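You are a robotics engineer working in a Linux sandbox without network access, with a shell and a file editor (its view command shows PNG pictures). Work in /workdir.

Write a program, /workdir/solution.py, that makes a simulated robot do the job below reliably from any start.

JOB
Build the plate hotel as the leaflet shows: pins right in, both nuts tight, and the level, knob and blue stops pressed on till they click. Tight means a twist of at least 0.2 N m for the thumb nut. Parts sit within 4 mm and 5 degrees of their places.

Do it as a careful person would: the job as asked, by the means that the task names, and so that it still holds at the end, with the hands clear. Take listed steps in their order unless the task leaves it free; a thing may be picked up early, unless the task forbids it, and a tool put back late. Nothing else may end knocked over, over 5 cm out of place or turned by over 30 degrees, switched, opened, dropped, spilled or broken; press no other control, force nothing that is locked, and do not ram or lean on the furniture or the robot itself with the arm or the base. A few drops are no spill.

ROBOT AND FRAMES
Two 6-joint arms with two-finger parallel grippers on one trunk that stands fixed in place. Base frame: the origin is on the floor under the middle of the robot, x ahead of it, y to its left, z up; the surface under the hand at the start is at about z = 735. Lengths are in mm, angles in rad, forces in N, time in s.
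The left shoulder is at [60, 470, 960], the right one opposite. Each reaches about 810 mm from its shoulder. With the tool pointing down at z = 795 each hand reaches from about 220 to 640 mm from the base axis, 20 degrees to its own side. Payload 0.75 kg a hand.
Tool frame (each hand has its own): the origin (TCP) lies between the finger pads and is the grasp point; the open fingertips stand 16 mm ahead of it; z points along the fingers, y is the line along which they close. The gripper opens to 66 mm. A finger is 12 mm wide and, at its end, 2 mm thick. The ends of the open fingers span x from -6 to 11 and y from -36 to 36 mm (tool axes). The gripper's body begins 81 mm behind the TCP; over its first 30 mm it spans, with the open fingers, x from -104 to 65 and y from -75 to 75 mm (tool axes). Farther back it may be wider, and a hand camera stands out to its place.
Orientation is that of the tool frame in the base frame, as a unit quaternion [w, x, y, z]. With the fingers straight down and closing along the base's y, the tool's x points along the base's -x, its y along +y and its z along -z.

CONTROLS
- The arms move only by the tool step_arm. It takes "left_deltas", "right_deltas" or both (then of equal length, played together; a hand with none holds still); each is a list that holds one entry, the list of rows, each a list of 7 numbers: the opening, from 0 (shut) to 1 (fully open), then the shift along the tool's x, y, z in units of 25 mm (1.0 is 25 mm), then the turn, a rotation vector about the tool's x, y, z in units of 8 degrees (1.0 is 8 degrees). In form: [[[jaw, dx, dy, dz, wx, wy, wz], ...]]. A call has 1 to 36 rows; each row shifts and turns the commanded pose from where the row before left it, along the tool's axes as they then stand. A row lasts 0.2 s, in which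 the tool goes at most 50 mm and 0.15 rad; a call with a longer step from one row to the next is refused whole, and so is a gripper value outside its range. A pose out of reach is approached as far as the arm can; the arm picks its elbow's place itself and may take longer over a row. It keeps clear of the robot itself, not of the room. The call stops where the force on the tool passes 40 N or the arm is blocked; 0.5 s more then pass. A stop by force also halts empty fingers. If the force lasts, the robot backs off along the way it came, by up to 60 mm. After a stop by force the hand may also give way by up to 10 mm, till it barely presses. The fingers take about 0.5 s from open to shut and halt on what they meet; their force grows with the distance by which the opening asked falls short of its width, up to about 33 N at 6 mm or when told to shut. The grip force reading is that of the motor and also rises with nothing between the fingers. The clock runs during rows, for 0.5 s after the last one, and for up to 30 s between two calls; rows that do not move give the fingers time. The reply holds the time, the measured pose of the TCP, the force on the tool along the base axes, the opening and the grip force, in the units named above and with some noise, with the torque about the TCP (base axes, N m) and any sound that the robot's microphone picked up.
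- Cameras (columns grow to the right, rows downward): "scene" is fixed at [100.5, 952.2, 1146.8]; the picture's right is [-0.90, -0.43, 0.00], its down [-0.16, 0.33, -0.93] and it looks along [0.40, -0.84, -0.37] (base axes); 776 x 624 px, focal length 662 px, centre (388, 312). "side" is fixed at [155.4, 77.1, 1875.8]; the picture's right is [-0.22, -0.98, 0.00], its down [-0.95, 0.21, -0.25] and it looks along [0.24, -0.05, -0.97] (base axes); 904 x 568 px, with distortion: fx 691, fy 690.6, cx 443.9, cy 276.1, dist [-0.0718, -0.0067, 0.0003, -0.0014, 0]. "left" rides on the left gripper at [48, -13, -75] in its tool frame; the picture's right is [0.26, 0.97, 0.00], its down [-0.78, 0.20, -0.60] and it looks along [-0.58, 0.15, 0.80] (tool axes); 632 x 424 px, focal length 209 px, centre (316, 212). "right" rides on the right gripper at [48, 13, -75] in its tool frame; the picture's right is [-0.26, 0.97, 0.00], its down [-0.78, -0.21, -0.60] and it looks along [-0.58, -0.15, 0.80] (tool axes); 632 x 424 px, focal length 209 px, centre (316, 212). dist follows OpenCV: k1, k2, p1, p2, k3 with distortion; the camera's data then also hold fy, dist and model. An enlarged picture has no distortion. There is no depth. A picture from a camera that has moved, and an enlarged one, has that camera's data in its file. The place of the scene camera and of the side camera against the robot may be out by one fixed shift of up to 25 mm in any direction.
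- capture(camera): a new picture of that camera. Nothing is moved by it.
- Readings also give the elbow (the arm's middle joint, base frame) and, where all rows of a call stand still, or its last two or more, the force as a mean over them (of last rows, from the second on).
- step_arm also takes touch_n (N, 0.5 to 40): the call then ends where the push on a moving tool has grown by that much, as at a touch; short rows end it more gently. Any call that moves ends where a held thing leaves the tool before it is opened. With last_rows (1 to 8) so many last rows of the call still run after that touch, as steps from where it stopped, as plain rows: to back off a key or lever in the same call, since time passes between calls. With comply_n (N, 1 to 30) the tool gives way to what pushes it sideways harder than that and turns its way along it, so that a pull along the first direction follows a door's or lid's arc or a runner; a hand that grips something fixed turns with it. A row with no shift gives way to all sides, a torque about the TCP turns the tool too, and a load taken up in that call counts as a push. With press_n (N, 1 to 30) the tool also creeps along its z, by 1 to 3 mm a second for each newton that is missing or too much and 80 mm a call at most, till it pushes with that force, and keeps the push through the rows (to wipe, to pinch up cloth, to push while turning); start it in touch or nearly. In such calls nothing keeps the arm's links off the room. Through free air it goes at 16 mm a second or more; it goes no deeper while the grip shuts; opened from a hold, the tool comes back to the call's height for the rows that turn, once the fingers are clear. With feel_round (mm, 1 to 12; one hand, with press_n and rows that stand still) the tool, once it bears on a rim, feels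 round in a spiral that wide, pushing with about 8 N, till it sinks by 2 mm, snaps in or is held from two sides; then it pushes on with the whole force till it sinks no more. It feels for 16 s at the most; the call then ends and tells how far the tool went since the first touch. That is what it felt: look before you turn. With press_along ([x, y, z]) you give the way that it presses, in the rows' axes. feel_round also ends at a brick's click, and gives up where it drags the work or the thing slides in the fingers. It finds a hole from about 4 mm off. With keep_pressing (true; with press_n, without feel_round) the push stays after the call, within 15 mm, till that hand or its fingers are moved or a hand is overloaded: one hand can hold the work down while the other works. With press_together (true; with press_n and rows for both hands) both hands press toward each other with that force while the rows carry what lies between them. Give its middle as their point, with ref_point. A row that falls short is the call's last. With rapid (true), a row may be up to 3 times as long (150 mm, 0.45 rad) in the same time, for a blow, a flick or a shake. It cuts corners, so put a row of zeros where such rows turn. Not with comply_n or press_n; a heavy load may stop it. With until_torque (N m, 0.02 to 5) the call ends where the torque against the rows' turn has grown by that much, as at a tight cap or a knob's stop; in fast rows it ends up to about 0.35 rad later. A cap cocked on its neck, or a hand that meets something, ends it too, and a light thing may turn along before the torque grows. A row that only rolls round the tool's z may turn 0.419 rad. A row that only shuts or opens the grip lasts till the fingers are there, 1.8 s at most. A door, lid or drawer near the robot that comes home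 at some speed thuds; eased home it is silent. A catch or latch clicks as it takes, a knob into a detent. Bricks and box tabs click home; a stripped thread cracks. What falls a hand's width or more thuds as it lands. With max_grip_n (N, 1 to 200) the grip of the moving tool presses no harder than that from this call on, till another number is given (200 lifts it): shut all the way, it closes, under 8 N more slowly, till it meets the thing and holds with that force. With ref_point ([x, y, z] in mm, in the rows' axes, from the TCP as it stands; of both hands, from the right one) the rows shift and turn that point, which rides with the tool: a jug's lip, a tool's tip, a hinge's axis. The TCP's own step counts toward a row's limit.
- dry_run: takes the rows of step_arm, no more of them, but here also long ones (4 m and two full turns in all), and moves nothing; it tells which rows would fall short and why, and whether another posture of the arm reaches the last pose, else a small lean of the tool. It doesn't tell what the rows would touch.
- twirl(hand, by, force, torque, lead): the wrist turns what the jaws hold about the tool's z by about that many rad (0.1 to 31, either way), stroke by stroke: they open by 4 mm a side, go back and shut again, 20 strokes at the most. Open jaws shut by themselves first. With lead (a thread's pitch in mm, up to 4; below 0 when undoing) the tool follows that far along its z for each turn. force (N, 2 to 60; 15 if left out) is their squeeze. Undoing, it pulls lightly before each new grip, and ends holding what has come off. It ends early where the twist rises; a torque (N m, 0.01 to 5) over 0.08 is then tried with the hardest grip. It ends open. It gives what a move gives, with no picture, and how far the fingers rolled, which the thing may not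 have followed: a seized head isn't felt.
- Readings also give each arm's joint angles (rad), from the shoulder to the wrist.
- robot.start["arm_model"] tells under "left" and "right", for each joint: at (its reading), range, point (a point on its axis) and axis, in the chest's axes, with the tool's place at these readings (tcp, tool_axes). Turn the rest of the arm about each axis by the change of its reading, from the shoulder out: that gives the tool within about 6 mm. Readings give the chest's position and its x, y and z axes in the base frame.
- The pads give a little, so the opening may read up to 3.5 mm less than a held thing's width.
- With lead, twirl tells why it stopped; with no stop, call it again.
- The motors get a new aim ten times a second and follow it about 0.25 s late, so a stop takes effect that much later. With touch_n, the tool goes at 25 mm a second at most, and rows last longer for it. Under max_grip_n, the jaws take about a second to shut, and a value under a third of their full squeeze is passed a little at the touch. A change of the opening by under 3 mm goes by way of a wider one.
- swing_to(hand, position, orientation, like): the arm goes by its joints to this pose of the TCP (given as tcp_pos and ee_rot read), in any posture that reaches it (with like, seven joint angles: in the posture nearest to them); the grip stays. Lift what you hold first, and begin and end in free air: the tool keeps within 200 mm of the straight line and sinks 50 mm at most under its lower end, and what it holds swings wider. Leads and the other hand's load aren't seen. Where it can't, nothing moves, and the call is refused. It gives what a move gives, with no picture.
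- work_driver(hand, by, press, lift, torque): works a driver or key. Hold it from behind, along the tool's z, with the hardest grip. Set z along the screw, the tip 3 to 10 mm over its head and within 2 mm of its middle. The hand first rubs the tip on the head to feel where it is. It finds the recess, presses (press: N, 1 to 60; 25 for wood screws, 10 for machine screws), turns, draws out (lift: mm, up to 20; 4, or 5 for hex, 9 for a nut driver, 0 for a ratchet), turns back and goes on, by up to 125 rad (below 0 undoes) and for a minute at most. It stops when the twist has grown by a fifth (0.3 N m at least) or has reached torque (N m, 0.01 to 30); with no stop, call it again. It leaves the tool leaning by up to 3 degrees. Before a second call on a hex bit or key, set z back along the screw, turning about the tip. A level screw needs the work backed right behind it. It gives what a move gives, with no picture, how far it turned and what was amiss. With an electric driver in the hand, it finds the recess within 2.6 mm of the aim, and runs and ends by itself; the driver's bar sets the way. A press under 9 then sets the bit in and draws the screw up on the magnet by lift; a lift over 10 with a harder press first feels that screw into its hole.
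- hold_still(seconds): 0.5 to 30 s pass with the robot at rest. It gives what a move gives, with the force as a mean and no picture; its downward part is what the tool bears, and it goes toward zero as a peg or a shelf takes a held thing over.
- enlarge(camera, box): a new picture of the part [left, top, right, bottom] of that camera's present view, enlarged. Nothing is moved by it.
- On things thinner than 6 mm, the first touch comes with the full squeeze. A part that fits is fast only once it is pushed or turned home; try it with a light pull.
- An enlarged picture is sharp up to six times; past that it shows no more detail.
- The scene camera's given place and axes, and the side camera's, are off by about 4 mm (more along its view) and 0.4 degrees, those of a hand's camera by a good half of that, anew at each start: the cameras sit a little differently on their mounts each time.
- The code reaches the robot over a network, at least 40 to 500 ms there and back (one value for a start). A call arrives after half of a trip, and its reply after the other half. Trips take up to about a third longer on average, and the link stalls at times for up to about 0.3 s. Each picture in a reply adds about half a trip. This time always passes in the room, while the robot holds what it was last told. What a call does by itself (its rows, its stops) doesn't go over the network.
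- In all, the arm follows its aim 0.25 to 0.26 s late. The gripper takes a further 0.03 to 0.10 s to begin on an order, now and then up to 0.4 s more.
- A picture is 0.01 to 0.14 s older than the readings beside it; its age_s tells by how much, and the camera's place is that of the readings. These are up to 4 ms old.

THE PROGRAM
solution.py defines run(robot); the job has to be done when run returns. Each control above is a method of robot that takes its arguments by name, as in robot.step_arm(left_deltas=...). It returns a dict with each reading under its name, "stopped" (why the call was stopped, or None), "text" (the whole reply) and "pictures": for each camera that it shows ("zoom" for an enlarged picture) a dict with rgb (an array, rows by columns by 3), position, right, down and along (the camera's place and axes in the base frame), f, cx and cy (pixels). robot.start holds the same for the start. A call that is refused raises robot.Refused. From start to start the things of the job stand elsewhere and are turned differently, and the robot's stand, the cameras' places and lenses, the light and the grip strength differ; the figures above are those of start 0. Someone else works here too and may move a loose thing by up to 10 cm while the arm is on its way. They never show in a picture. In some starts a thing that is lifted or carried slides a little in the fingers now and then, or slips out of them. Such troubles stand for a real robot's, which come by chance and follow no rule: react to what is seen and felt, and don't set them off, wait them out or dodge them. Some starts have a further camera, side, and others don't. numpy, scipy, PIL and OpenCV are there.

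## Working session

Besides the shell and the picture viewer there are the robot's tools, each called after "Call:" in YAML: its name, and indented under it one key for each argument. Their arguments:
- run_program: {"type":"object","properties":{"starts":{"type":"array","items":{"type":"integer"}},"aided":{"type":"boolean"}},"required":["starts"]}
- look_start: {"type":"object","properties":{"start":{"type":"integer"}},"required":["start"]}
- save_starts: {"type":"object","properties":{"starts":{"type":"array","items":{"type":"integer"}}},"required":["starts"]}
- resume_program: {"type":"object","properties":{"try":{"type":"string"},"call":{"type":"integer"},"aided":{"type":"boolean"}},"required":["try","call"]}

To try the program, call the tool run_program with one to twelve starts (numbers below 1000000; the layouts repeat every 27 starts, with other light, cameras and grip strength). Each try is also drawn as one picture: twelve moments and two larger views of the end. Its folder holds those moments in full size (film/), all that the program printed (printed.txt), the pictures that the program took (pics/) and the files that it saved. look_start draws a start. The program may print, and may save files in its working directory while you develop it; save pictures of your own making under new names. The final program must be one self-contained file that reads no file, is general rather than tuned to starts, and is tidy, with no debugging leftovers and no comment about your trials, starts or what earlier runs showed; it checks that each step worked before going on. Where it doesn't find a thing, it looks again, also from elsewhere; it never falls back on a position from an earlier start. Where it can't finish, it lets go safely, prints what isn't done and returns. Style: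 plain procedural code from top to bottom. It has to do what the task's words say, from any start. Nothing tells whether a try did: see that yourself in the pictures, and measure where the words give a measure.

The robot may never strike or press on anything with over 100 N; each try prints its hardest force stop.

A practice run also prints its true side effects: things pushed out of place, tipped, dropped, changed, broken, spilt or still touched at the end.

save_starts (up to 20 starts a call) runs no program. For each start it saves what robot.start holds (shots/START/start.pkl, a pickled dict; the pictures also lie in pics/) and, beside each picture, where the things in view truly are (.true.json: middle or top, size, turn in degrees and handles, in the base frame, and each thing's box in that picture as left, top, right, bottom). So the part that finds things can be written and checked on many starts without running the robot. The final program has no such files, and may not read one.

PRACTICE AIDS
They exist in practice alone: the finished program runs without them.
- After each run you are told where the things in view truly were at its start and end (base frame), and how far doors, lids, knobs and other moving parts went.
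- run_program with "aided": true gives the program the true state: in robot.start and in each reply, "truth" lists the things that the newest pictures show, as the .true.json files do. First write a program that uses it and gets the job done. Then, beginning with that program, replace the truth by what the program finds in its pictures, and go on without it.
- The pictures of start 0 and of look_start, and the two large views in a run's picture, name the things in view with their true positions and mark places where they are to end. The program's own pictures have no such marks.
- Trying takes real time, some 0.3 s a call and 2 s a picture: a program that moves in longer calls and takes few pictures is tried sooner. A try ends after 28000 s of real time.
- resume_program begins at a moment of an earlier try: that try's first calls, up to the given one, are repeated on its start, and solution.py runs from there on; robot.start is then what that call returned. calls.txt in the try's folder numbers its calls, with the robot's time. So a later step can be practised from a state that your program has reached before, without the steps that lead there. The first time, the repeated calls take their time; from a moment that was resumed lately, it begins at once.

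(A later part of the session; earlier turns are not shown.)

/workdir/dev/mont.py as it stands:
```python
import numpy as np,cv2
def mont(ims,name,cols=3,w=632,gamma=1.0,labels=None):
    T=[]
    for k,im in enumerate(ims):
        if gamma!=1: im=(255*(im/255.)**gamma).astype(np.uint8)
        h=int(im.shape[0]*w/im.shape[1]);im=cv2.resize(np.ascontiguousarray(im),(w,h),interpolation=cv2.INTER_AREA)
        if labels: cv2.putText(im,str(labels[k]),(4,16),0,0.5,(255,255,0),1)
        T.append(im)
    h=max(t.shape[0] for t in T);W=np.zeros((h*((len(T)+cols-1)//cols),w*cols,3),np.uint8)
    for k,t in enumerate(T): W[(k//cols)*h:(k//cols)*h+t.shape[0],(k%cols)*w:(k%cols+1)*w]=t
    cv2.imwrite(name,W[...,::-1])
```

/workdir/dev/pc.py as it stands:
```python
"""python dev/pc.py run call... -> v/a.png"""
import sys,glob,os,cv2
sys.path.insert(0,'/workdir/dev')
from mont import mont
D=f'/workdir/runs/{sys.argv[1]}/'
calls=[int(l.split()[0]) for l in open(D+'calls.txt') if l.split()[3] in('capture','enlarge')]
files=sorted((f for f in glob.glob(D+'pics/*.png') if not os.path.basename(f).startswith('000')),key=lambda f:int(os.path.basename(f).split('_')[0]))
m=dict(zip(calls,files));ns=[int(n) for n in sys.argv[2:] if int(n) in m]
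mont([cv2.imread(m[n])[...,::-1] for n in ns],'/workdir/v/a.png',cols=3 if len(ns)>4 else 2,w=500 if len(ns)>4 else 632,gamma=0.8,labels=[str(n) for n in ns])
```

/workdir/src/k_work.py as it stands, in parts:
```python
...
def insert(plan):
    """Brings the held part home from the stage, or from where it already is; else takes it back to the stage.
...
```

Call:
run_program:
  starts: [217,172,173,174,176,177,178,179]

```text
start 217: the simulator could not run this start; take another

start 172: the program ran to its end; ended at 1868 s after 1094 calls; force stops 0; side effects: none; picture: runs/057_start172/film.png
truly, at the start (base frame, mm): hotel foot middle [455.0, -30.0, 762.0], turned -90.0 degrees; slotted upright middle [474.0, 270.0, 747.0], turned 4.0 degrees; locking pin middle [259.0, 128.0, 743.0], turned -87.0 degrees; plate nest middle [320.0, 214.0, 755.0], turned -90.0 degrees; plate nest middle [304.0, 407.0, 755.0], turned 178.0 degrees; slotted upright middle [494.0, -319.0, 747.0], turned -177.0 degrees; locking pin middle [284.0, -197.0, 743.0], turned -117.0 degrees; plate nest middle [328.0, -296.0, 755.0], turned -95.0 degrees; plate nest middle [333.0, -487.0, 755.0], turned 22.0 degrees; tie bar middle [273.0, -16.0, 746.0], turned -104.0 degrees; target post middle [761.0, -331.0, 764.0], turned -50.0 degrees; camera target middle [576.0, -485.0, 771.0], turned 23.0 degrees; thumb nut middle [621.0, 56.0, 744.0], turned 81.0 degrees; plate stop middle [538.0, 257.0, 744.0], turned -8.0 degrees; plate stop middle [543.0, 318.0, 744.0], turned -113.0 degrees; thumb nut middle [599.0, -91.0, 744.0], turned 32.0 degrees
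truly, at the end (base frame, mm): hotel foot middle [456.0, -30.0, 762.0], turned -90.0 degrees; slotted upright middle [524.0, 30.0, 853.0], turned -90.0 degrees; locking pin middle [515.0, 31.0, 768.0], turned -93.0 degrees; plate nest middle [436.0, 30.0, 886.0], turned -90.0 degrees; plate nest middle [437.0, 30.0, 816.0], turned -90.0 degrees; slotted upright middle [524.0, -90.0, 853.0], turned -90.0 degrees; locking pin middle [515.0, -89.0, 768.0], turned -92.0 degrees; plate nest middle [436.0, -89.0, 886.0], turned -90.0 degrees; plate nest middle [437.0, -90.0, 816.0], turned -90.0 degrees; tie bar middle [526.0, -31.0, 945.0], turned -90.0 degrees; target post middle [396.0, -168.0, 778.0], turned 90.0 degrees; camera target middle [396.0, -168.0, 823.0], turned 90.0 degrees; thumb nut middle [527.0, 30.0, 953.0], turned 66.0 degrees; plate stop middle [362.0, 30.0, 833.0], turned 134.0 degrees; plate stop middle [361.0, 30.0, 903.0], turned 40.0 degrees; thumb nut middle [527.0, -90.0, 953.0], turned 3.0 degrees
The plate hotel is built.

start 173: the program ran to its end; ended at 2231 s after 1333 calls; force stops 0; side effects: none; picture: runs/057_start173/film.png
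truly, at the start (base frame, mm): hotel foot middle [595.0, -73.0, 762.0], turned 1.0 degrees; slotted upright middle [471.0, 286.0, 747.0], turned -2.0 degrees; locking pin middle [356.0, 185.0, 743.0], turned -122.0 degrees; plate nest middle [438.0, 94.0, 755.0], turned -90.0 degrees; plate nest middle [335.0, 337.0, 755.0], turned -26.0 degrees; slotted upright middle [493.0, -332.0, 747.0], turned -174.0 degrees; locking pin middle [261.0, -181.0, 743.0], turned -88.0 degrees; plate nest middle [331.0, -280.0, 755.0], turned -93.0 degrees; plate nest middle [314.0, -455.0, 755.0], turned -2.0 degrees; tie bar middle [289.0, -56.0, 746.0], turned 52.0 degrees; target post middle [541.0, -499.0, 764.0], turned 96.0 degrees; camera target middle [450.0, -517.0, 771.0], turned 10.0 degrees; thumb nut middle [616.0, 124.0, 744.0], turned 24.0 degrees; plate stop middle [560.0, 192.0, 744.0], turned 42.0 degrees; plate stop middle [605.0, 183.0, 744.0], turned 179.0 degrees; thumb nut middle [608.0, -252.0, 744.0], turned -131.0 degrees
truly, at the end (base frame, mm): hotel foot middle [430.0, -36.0, 762.0], turned -86.0 degrees; slotted upright middle [494.0, 29.0, 853.0], turned -86.0 degrees; locking pin middle [485.0, 28.0, 768.0], turned -84.0 degrees; plate nest middle [406.0, 22.0, 886.0], turned -86.0 degrees; plate nest middle [407.0, 23.0, 816.0], turned -86.0 degrees; slotted upright middle [503.0, -91.0, 853.0], turned -86.0 degrees; locking pin middle [493.0, -91.0, 768.0], turned -85.0 degrees; plate nest middle [414.0, -97.0, 886.0], turned -86.0 degrees; plate nest middle [416.0, -96.0, 816.0], turned -86.0 degrees; tie bar middle [501.0, -31.0, 945.0], turned -85.0 degrees; target post middle [380.0, -178.0, 778.0], turned 94.0 degrees; camera target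 middle [380.0, -177.0, 823.0], turned 94.0 degrees; thumb nut middle [497.0, 29.0, 953.0], turned -11.0 degrees; plate stop middle [332.0, 17.0, 833.0], turned -89.0 degrees; plate stop middle [331.0, 16.0, 903.0], turned 140.0 degrees; thumb nut middle [506.0, -90.0, 953.0], turned -139.0 degrees
The plate hotel is built.

start 174: the program ran to its end; ended at 763 s after 458 calls; force stops 0; side effects: none; picture: runs/057_start174/film.png
truly, at the start (base frame, mm): hotel foot middle [455.0, -30.0, 762.0], turned -90.0 degrees; slotted upright middle [479.0, 314.0, 747.0], turned -5.0 degrees; locking pin middle [305.0, 98.0, 743.0], turned -104.0 degrees; plate nest middle [338.0, 230.0, 755.0], turned -88.0 degrees; plate nest middle [326.0, 394.0, 755.0], turned -41.0 degrees; slotted upright middle [481.0, -322.0, 747.0], turned 178.0 degrees; locking pin middle [275.0, -133.0, 743.0], turned -90.0 degrees; plate nest middle [351.0, -269.0, 755.0], turned -87.0 degrees; plate nest middle [292.0, -430.0, 755.0], turned 177.0 degrees; tie bar middle [263.0, -19.0, 746.0], turned -85.0 degrees; target post middle [402.0, -420.0, 764.0], turned 155.0 degrees; camera target middle [647.0, -467.0, 771.0], turned 5.0 degrees; thumb nut middle [615.0, 110.0, 744.0], turned 113.0 degrees; plate stop middle [567.0, 212.0, 744.0], turned -19.0 degrees; plate stop middle [617.0, 322.0, 744.0], turned -51.0 degrees; thumb nut middle [669.0, -188.0, 744.0], turned 73.0 degrees
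truly, at the end (base frame, mm): hotel foot middle [455.0, -30.0, 762.0], turned -90.0 degrees; slotted upright middle [526.0, 30.0, 853.0], turned -90.0 degrees; locking pin middle [514.0, 29.0, 768.0], turned -89.0 degrees; plate nest middle [338.0, 230.0, 755.0], turned -88.0 degrees; plate nest middle [326.0, 394.0, 755.0], turned -41.0 degrees; slotted upright middle [525.0, -90.0, 853.0], turned -90.0 degrees; locking pin middle [515.0, -90.0, 768.0], turned -92.0 degrees; plate nest middle [351.0, -269.0, 755.0], turned -87.0 degrees; plate nest middle [292.0, -430.0, 755.0], turned 177.0 degrees; tie bar middle [530.0, -30.0, 945.0], turned -91.0 degrees; target post middle [402.0, -420.0, 764.0], turned 155.0 degrees; camera target middle [647.0, -467.0, 771.0], turned 5.0 degrees; thumb nut middle [530.0, 30.0, 953.0], turned 57.0 degrees; plate stop middle [567.0, 212.0, 744.0], turned -19.0 degrees; plate stop middle [617.0, 322.0, 744.0], turned -51.0 degrees; thumb nut middle [711.0, -126.0, 744.0], turned 72.0 degrees
Not done: thumb nuts and the steps after it.

start 176: the program ran to its end; ended at 1841 s after 1074 calls; force stops 0; side effects: none; picture: runs/057_start176/film.png
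truly, at the start (base frame, mm): hotel foot middle [455.0, -80.0, 762.0], turned -90.0 degrees; slotted upright middle [473.0, 219.0, 747.0], turned 0.0 degrees; locking pin middle [261.0, 58.0, 743.0], turned -122.0 degrees; plate nest middle [325.0, 150.0, 755.0], turned -91.0 degrees; plate nest middle [446.0, 433.0, 755.0], turned -96.0 degrees; slotted upright middle [539.0, -388.0, 747.0], turned -178.0 degrees; locking pin middle [298.0, -213.0, 743.0], turned -88.0 degrees; plate nest middle [349.0, -336.0, 755.0], turned -82.0 degrees; plate nest middle [368.0, -545.0, 755.0], turned -139.0 degrees; tie bar middle [276.0, -99.0, 746.0], turned 112.0 degrees; target post middle [511.0, -563.0, 764.0], turned 118.0 degrees; camera target middle [693.0, -514.0, 771.0], turned 37.0 degrees; thumb nut middle [530.0, 167.0, 744.0], turned 107.0 degrees; plate stop middle [617.0, 128.0, 744.0], turned 28.0 degrees; plate stop middle [579.0, 183.0, 744.0], turned -168.0 degrees; thumb nut middle [602.0, -123.0, 744.0], turned -129.0 degrees
truly, at the end (base frame, mm): hotel foot middle [455.0, -80.0, 762.0], turned -90.0 degrees; slotted upright middle [524.0, -20.0, 853.0], turned -90.0 degrees; locking pin middle [514.0, -140.0, 768.0], turned -89.0 degrees; plate nest middle [437.0, -20.0, 816.0], turned -90.0 degrees; plate nest middle [436.0, -21.0, 886.0], turned -90.0 degrees; slotted upright middle [524.0, -140.0, 853.0], turned -90.0 degrees; locking pin middle [514.0, -20.0, 768.0], turned -92.0 degrees; plate nest middle [436.0, -140.0, 886.0], turned -90.0 degrees; plate nest middle [437.0, -139.0, 816.0], turned -90.0 degrees; tie bar middle [527.0, -81.0, 945.0], turned 90.0 degrees; target post middle [395.0, -218.0, 778.0], turned 90.0 degrees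; camera target middle [395.0, -218.0, 823.0], turned 90.0 degrees; thumb nut middle [527.0, -20.0, 953.0], turned 108.0 degrees; plate stop middle [361.0, -20.0, 903.0], turned -27.0 degrees; plate stop middle [362.0, -20.0, 833.0], turned 86.0 degrees; thumb nut middle [527.0, -140.0, 953.0], turned 145.0 degrees
The plate hotel is built.

start 177: the program ran to its end; ended at 1812 s after 1265 calls; force stops 1, the hardest at 40 N; side effects: none; picture: runs/057_start177/film.png
truly, at the start (base frame, mm): hotel foot middle [624.0, -98.0, 762.0], turned 172.0 degrees; slotted upright middle [470.0, 298.0, 747.0], turned -1.0 degrees; locking pin middle [404.0, 108.0, 743.0], turned -81.0 degrees; plate nest middle [323.0, 198.0, 755.0], turned -93.0 degrees; plate nest middle [335.0, 442.0, 755.0], turned -28.0 degrees; slotted upright middle [506.0, -342.0, 747.0], turned -175.0 degrees; locking pin middle [282.0, -183.0, 743.0], turned -129.0 degrees; plate nest middle [317.0, -300.0, 755.0], turned -90.0 degrees; plate nest middle [366.0, -469.0, 755.0], turned -153.0 degrees; tie bar middle [378.0, -25.0, 746.0], turned -94.0 degrees; target post middle [715.0, -456.0, 764.0], turned -68.0 degrees; camera target middle [497.0, -496.0, 771.0], turned 2.0 degrees; thumb nut middle [563.0, 187.0, 744.0], turned 81.0 degrees; plate stop middle [546.0, 92.0, 744.0], turned -157.0 degrees; plate stop middle [615.0, 300.0, 744.0], turned -24.0 degrees; thumb nut middle [610.0, -251.0, 744.0], turned -112.0 degrees
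truly, at the end (base frame, mm): hotel foot middle [440.0, -27.0, 762.0], turned -93.0 degrees; slotted upright middle [512.0, 28.0, 853.0], turned -93.0 degrees; locking pin middle [503.0, 29.0, 768.0], turned -93.0 degrees; plate nest middle [425.0, 33.0, 816.0], turned -93.0 degrees; plate nest middle [424.0, 34.0, 886.0], turned -93.0 degrees; slotted upright middle [506.0, -91.0, 853.0], turned -93.0 degrees; locking pin middle [496.0, -91.0, 768.0], turned -92.0 degrees; plate nest middle [417.0, -86.0, 886.0], turned -93.0 degrees; plate nest middle [419.0, -86.0, 816.0], turned -93.0 degrees; tie bar middle [512.0, -32.0, 945.0], turned -93.0 degrees; target post middle [372.0, -162.0, 778.0], turned -93.0 degrees; camera target middle [372.0, -162.0, 823.0], turned 87.0 degrees; thumb nut middle [515.0, 28.0, 953.0], turned 65.0 degrees; plate stop middle [350.0, 38.0, 833.0], turned 6.0 degrees; plate stop middle [349.0, 38.0, 903.0], turned -87.0 degrees; thumb nut middle [509.0, -91.0, 953.0], turned -124.0 degrees
The plate hotel is built.

start 178: the program ran to its end; ended at 1611 s after 1008 calls; force stops 0; side effects: none; picture: runs/057_start178/film.png
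truly, at the start (base frame, mm): hotel foot middle [405.0, -80.0, 762.0], turned -90.0 degrees; slotted upright middle [469.0, 222.0, 747.0], turned 6.0 degrees; locking pin middle [209.0, 67.0, 743.0], turned -90.0 degrees; plate nest middle [294.0, 154.0, 755.0], turned -91.0 degrees; plate nest middle [297.0, 335.0, 755.0], turned -93.0 degrees; slotted upright middle [477.0, -380.0, 747.0], turned -169.0 degrees; locking pin middle [232.0, -225.0, 743.0], turned -110.0 degrees; plate nest middle [278.0, -330.0, 755.0], turned -106.0 degrees; plate nest middle [293.0, -519.0, 755.0], turned -4.0 degrees; tie bar middle [243.0, -77.0, 746.0], turned -97.0 degrees; target post middle [383.0, -538.0, 764.0], turned -77.0 degrees; camera target middle [509.0, -538.0, 771.0], turned 18.0 degrees; thumb nut middle [545.0, 100.0, 744.0], turned 23.0 degrees; plate stop middle [546.0, 196.0, 744.0], turned 159.0 degrees; plate stop middle [554.0, 290.0, 744.0], turned 46.0 degrees; thumb nut middle [569.0, -240.0, 744.0], turned -127.0 degrees
truly, at the end (base frame, mm): hotel foot middle [405.0, -80.0, 762.0], turned -90.0 degrees; slotted upright middle [474.0, -20.0, 853.0], turned -90.0 degrees; locking pin middle [464.0, -20.0, 768.0], turned -89.0 degrees; plate nest middle [386.0, -20.0, 886.0], turned -90.0 degrees; plate nest middle [387.0, -21.0, 816.0], turned -90.0 degrees; slotted upright middle [474.0, -140.0, 853.0], turned -90.0 degrees; locking pin middle [465.0, -140.0, 768.0], turned -89.0 degrees; plate nest middle [386.0, -140.0, 886.0], turned -90.0 degrees; plate nest middle [387.0, -140.0, 816.0], turned -90.0 degrees; tie bar middle [477.0, -80.0, 945.0], turned 90.0 degrees; target post middle [346.0, -218.0, 778.0], turned -90.0 degrees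; camera target middle [346.0, -218.0, 823.0], turned 90.0 degrees; thumb nut middle [477.0, -21.0, 953.0], turned 69.0 degrees; plate stop middle [312.0, -21.0, 833.0], turned -56.0 degrees; plate stop middle [311.0, -20.0, 903.0], turned 7.0 degrees; thumb nut middle [477.0, -140.0, 953.0], turned -129.0 degrees
The plate hotel is built.

start 179: the program ran to its end; ended at 1555 s after 974 calls; force stops 0; side effects: none; picture: runs/057_start179/film.png
truly, at the start (base frame, mm): hotel foot middle [455.0, -30.0, 762.0], turned -90.0 degrees; slotted upright middle [484.0, 303.0, 747.0], turned 3.0 degrees; locking pin middle [282.0, 99.0, 743.0], turned -118.0 degrees; plate nest middle [323.0, 244.0, 755.0], turned -104.0 degrees; plate nest middle [346.0, 387.0, 755.0], turned -88.0 degrees; slotted upright middle [475.0, -376.0, 747.0], turned -180.0 degrees; locking pin middle [258.0, -186.0, 743.0], turned -88.0 degrees; plate nest middle [331.0, -278.0, 755.0], turned -84.0 degrees; plate nest middle [289.0, -488.0, 755.0], turned -28.0 degrees; tie bar middle [272.0, -48.0, 746.0], turned 69.0 degrees; target post middle [655.0, -415.0, 764.0], turned 159.0 degrees; camera target middle [570.0, -507.0, 771.0], turned 27.0 degrees; thumb nut middle [554.0, 199.0, 744.0], turned 137.0 degrees; plate stop middle [612.0, 239.0, 744.0], turned -39.0 degrees; plate stop middle [572.0, 285.0, 744.0], turned 130.0 degrees; thumb nut middle [678.0, -209.0, 744.0], turned 133.0 degrees
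truly, at the end (base frame, mm): hotel foot middle [455.0, -30.0, 762.0], turned -90.0 degrees; slotted upright middle [524.0, 30.0, 853.0], turned -90.0 degrees; locking pin middle [514.0, 30.0, 768.0], turned -91.0 degrees; plate nest middle [437.0, 30.0, 816.0], turned -90.0 degrees; plate nest middle [435.0, 30.0, 886.0], turned -90.0 degrees; slotted upright middle [524.0, -90.0, 853.0], turned -90.0 degrees; locking pin middle [515.0, -90.0, 768.0], turned -92.0 degrees; plate nest middle [435.0, -90.0, 886.0], turned -90.0 degrees; plate nest middle [437.0, -90.0, 816.0], turned -90.0 degrees; tie bar middle [527.0, -31.0, 945.0], turned -90.0 degrees; target post middle [395.0, -168.0, 778.0], turned -91.0 degrees; camera target middle [395.0, -168.0, 823.0], turned 89.0 degrees; thumb nut middle [527.0, 29.0, 953.0], turned 138.0 degrees; plate stop middle [360.0, 30.0, 903.0], turned -145.0 degrees; plate stop middle [362.0, 30.0, 833.0], turned -97.0 degrees; thumb nut middle [527.0, -90.0, 953.0], turned 109.0 degrees
The plate hotel is built.
```

```bash
cd /workdir; tail -16 runs/057_start174/calls.txt | sed 's/ s / /' | tr '\n' ';'; echo; ls runs/057_start172/film; python dev/pc.py 057_start174 $(tail -14 runs/057_start174/calls.txt | grep -E 'capture|enlarge' | awk '{print $1}' | tail -9); cmp solution.py keep/solution_057.py && cmp solution.py runs/057_start179/solution.py && echo same-as-tested
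```

```text
443 745.6 step_arm;444 745.7 capture;445 745.9 enlarge;446 747.8 step_arm;447 747.9 capture;448 748.1 enlarge;449 749.9 step_arm;450 750.9 step_arm;451 751.9 step_arm;452 754.0 step_arm;453 755.0 step_arm;454 756.0 step_arm;455 758.2 step_arm;456 758.4 capture;457 758.5 enlarge;458 763.2 step_arm;
00_0s.png
01_74s.png
02_113s.png
03_178s.png
04_298s.png
05_461s.png
06_636s.png
07_874s.png
08_1080s.png
09_1328s.png
10_1551s.png
11_1868s.png
same-as-tested
```

View /workdir/v/a.png

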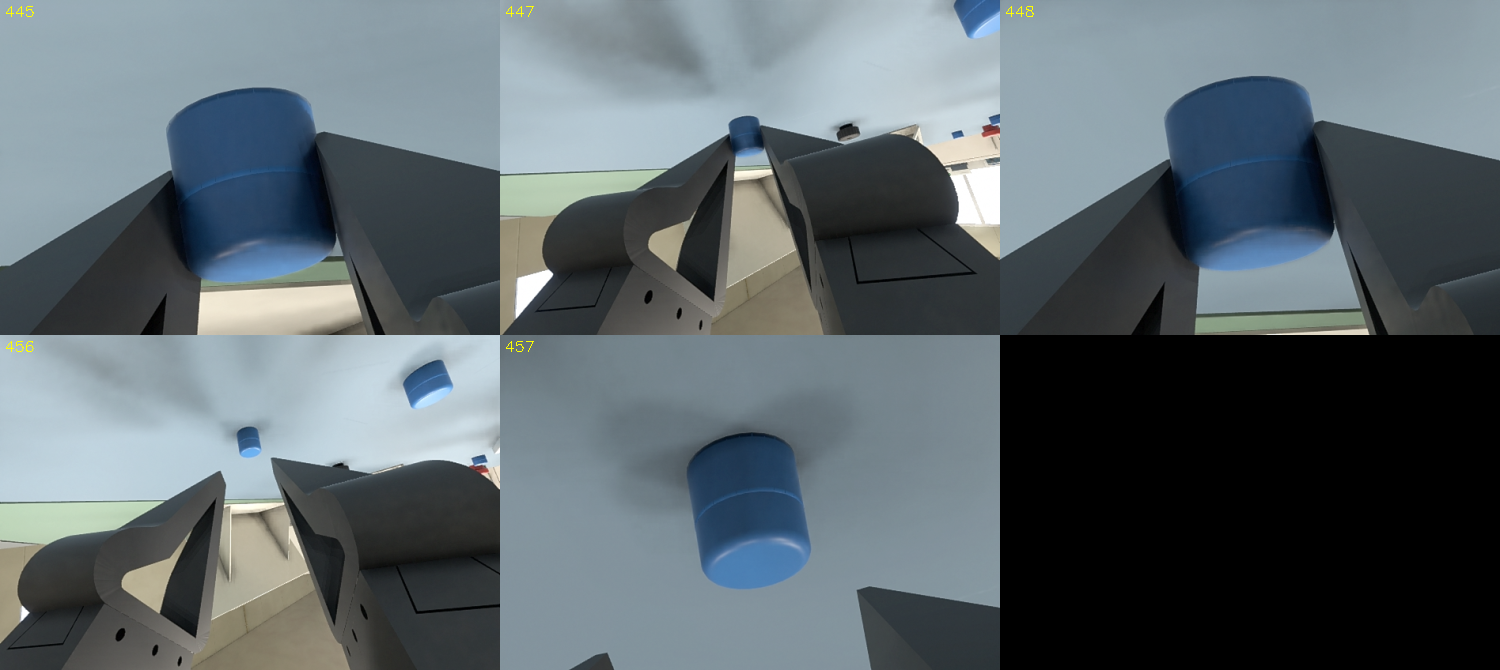

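View /workdir/runs/057_start177/film.png

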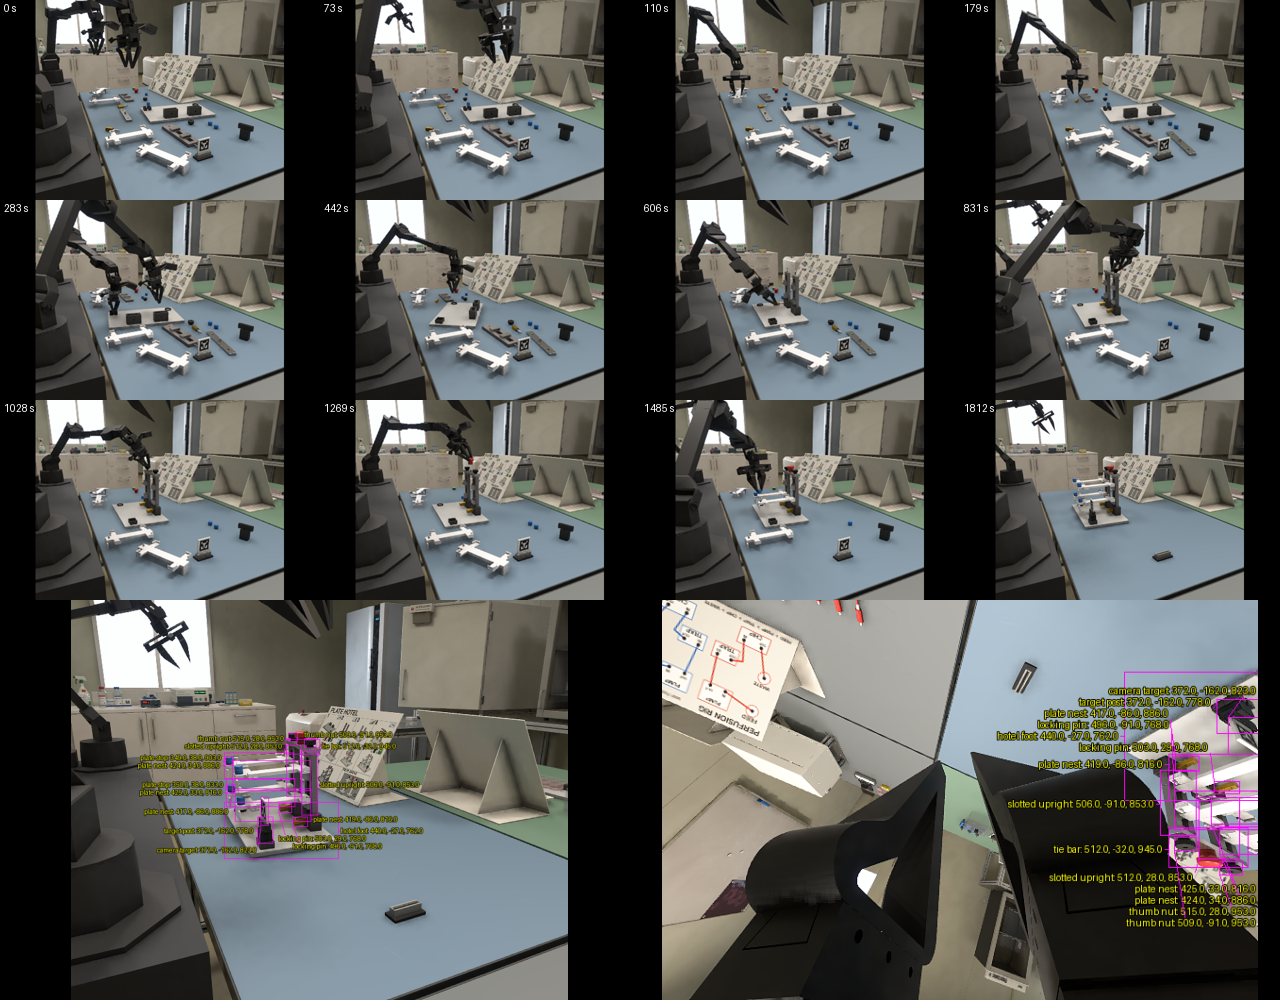

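```bash
cd /workdir && cat > /tmp/fin.py <<'E'
import sys,glob,os,cv2,numpy as np
sys.path.insert(0,'/workdir/dev')
from mont import mont
runs=['056_start171','056_start175','057_start172','057_start173','057_start176','057_start177','057_start178','057_start179']
ims=[]
for r in runs:
    fs=sorted(glob.glob(f'runs/{r}/film/*.png'));a,b=cv2.imread(fs[0]).astype(int),cv2.imread(fs[-1]).astype(int)
    red=lambda m:np.clip(m[...,2]-1.6*np.maximum(m[...,0],m[...,1]),0,None).astype(np.float32)
    d=cv2.blur(red(b)-cv2.dilate(red(a),np.ones((7,7))),(9,9));y,x=np.unravel_index(d.argmax(),d.shape)
    x0,y0=int(np.clip(x-130,0,b.shape[1]-260)),int(np.clip(y-30,0,b.shape[0]-220))
    ims.append(cv2.resize(b[y0:y0+220,x0:x0+260,::-1].astype(np.uint8),None,fx=2,fy=2,interpolation=cv2.INTER_CUBIC))
mont(ims,'/workdir/v/fin.png',cols=3,w=520,gamma=0.8,labels=[r[-3:] for r in runs])
ims=[];L=[]
for r in runs+['057_start174']:
    C=[l.split() for l in open(f'runs/{r}/calls.txt')];first=next(i for i,c in enumerate(C) if c[3]=='capture')
    S=[int(C[i][0]) for i in range(first,len(C)-1) if C[i][3]==C[i+1][3]=='enlarge']
    G=[s for k,s in enumerate(S) if k==0 or s-S[k-1]>12];print(r,G,len(S))
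    calls=[int(c[0]) for c in C if c[3] in('capture','enlarge')]
    files=sorted((f for f in glob.glob(f'runs/{r}/pics/*.png') if not os.path.basename(f).startswith('000')),key=lambda f:int(os.path.basename(f).split('_')[0]))
    m=dict(zip(calls,files));caps=[int(c[0]) for c in C if c[3]=='capture']
    for g in G:
        for n in [c for c in caps if c<=g][-2:]+[c for c in caps if c>g][:1]:
            ims.append(cv2.imread(m[n])[...,::-1]);L.append(f'{r[-3:]}:{n}')
mont(ims[:48],'/workdir/v/fin2.png',cols=6,w=320,gamma=0.8,labels=L[:48]);print(len(ims))
E
python /tmp/fin.py
```

```text
056_start171 [] 0
056_start175 [] 0
057_start172 [845] 3
057_start173 [1124] 1
057_start176 [] 0
057_start177 [] 0
057_start178 [388] 3
057_start179 [] 0
057_start174 [253] 2
12
```

View /workdir/v/fin.png

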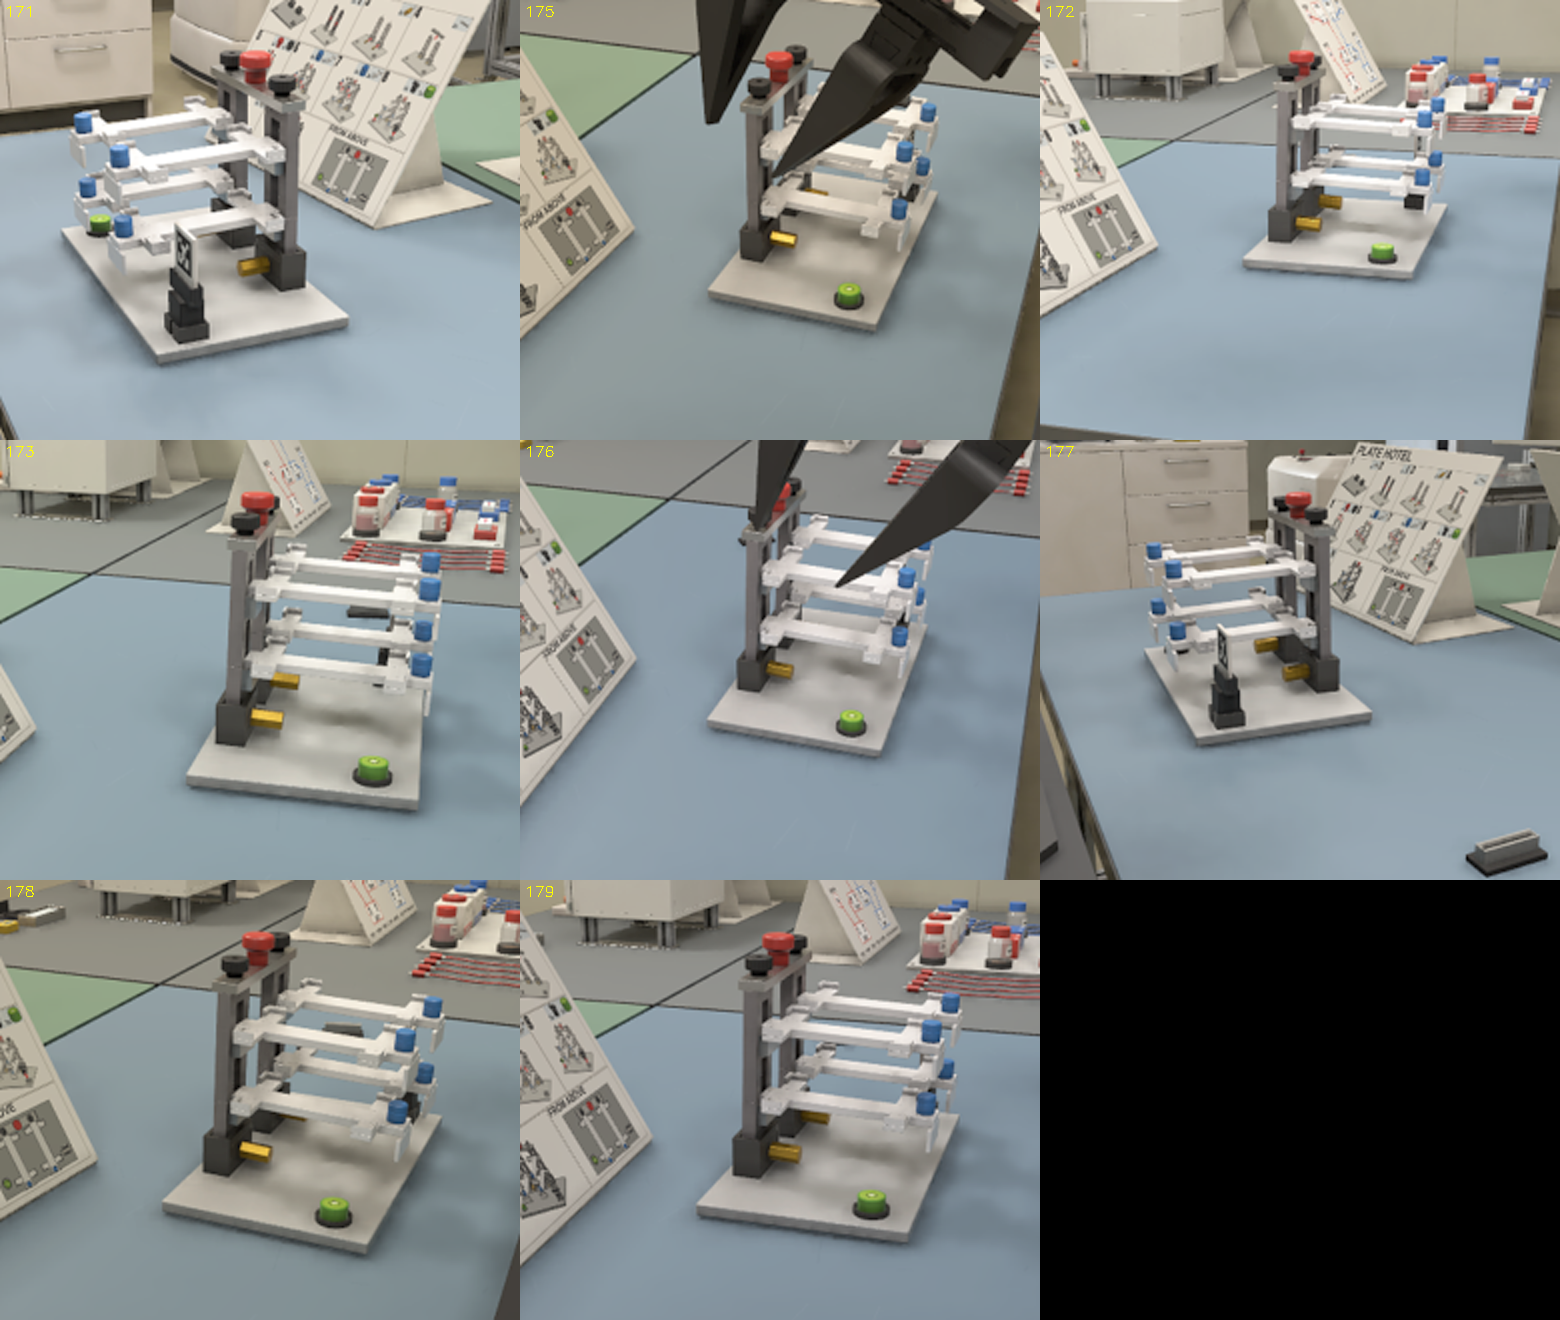

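View /workdir/v/fin2.png

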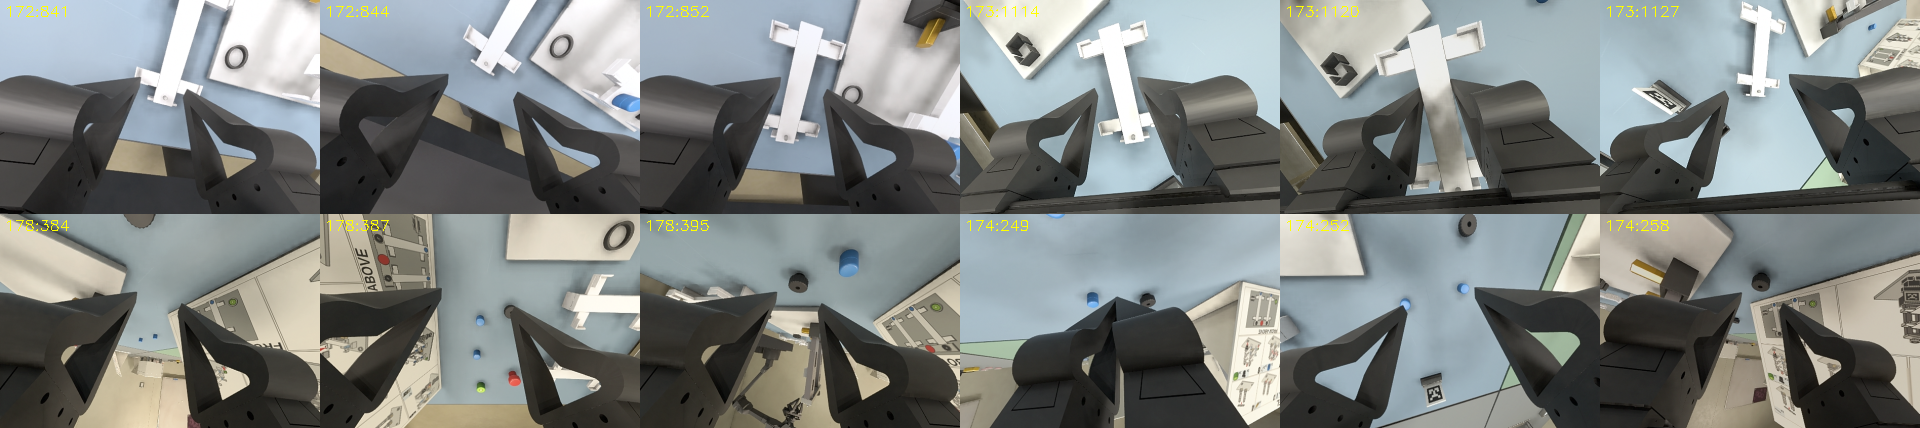

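```bash
cd /workdir && sed -n 238,252p runs/057_start174/calls.txt | tr '\n' ';'; python dev/pc.py 057_start174 $(sed -n 238,250p runs/057_start174/calls.txt | grep -E 'capture|enlarge' | awk '{print $1}' | tail -4); cp v/a.png v/b174.png; python dev/pc.py 057_start177 $(grep -E 'enlarge' runs/057_start177/calls.txt | awk '{print $1}' | tail -12 | head -6); cp v/a.png v/b177.png
```

```text
238 364.0 s capture;239 364.2 s enlarge;240 368.4 s step_arm;241 368.5 s capture;242 368.7 s enlarge;243 370.5 s step_arm;244 371.7 s step_arm;245 372.7 s step_arm;246 373.8 s step_arm;247 374.8 s step_arm;248 377.0 s step_arm;249 377.1 s capture;250 377.3 s enlarge;251 381.6 s step_arm;252 381.7 s capture;
```

View /workdir/v/b174.png

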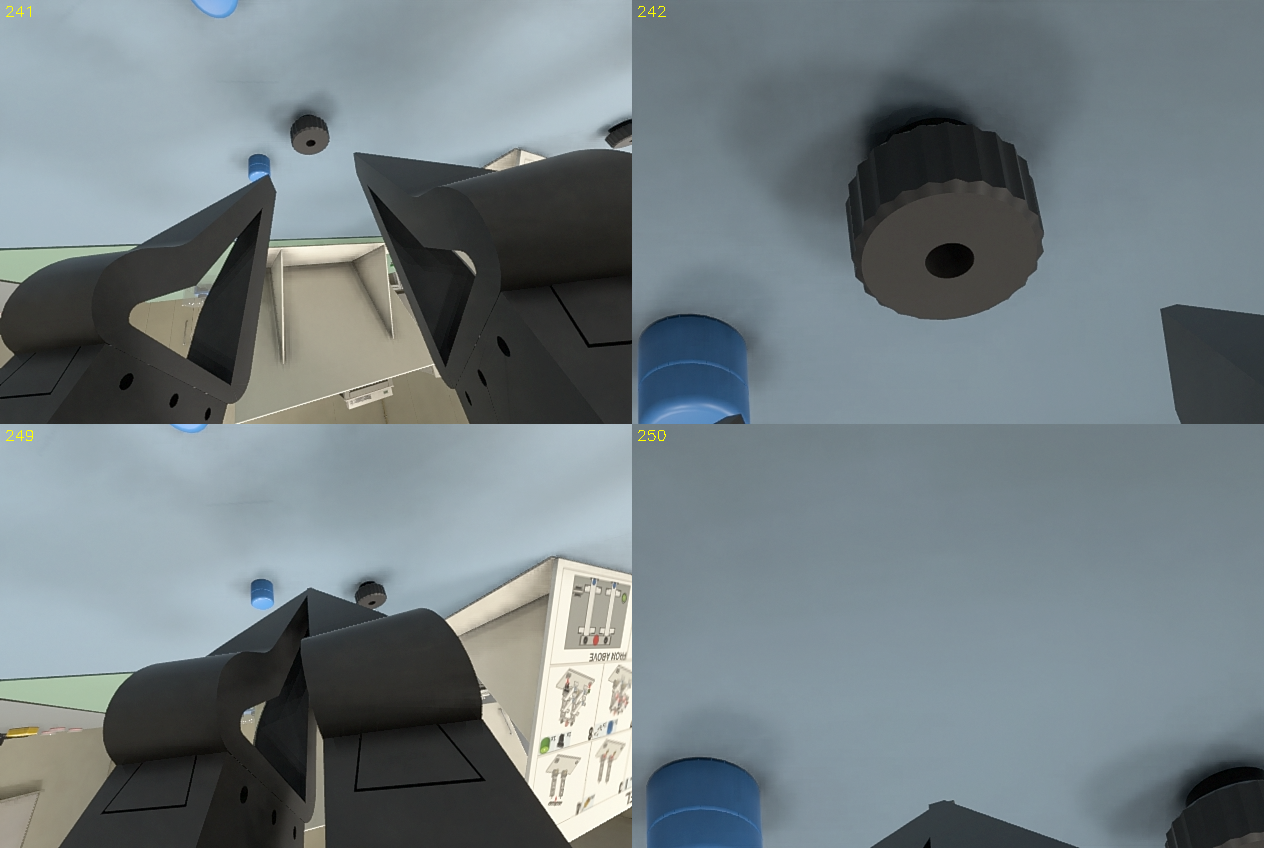

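View /workdir/v/b177.png

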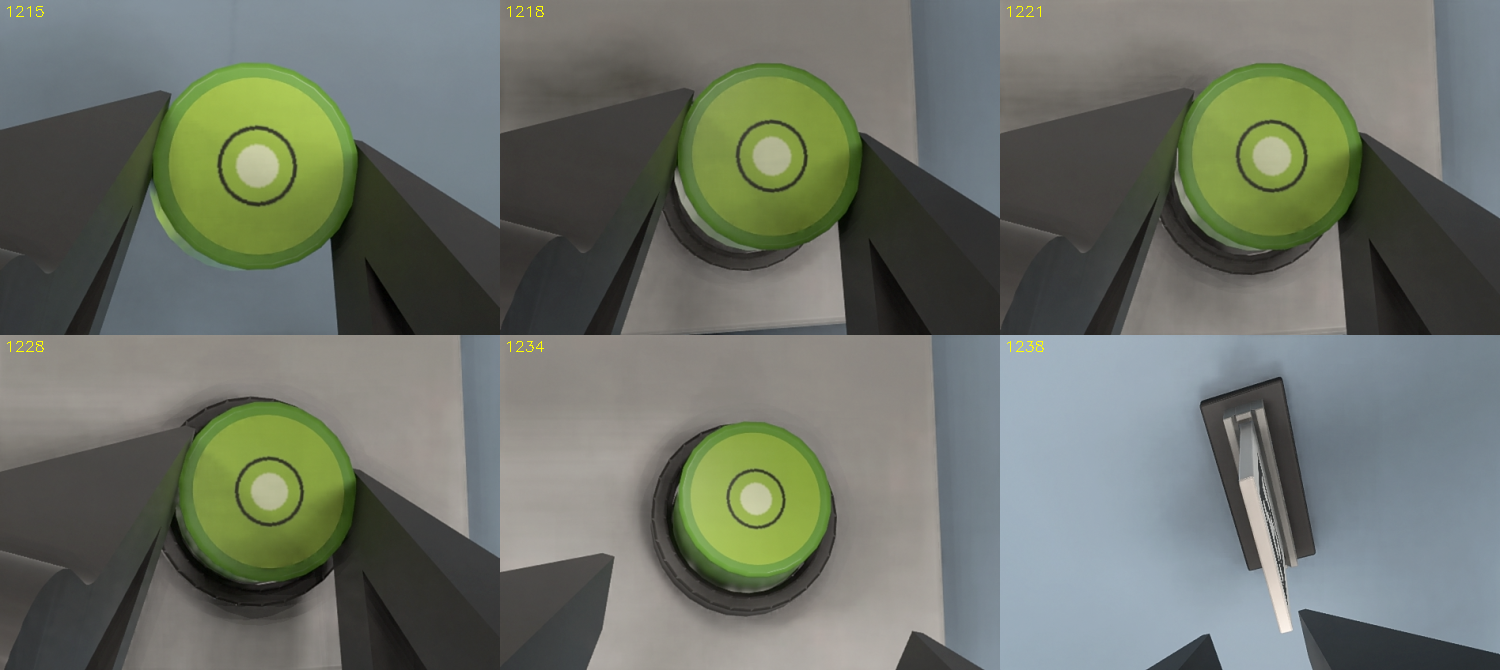

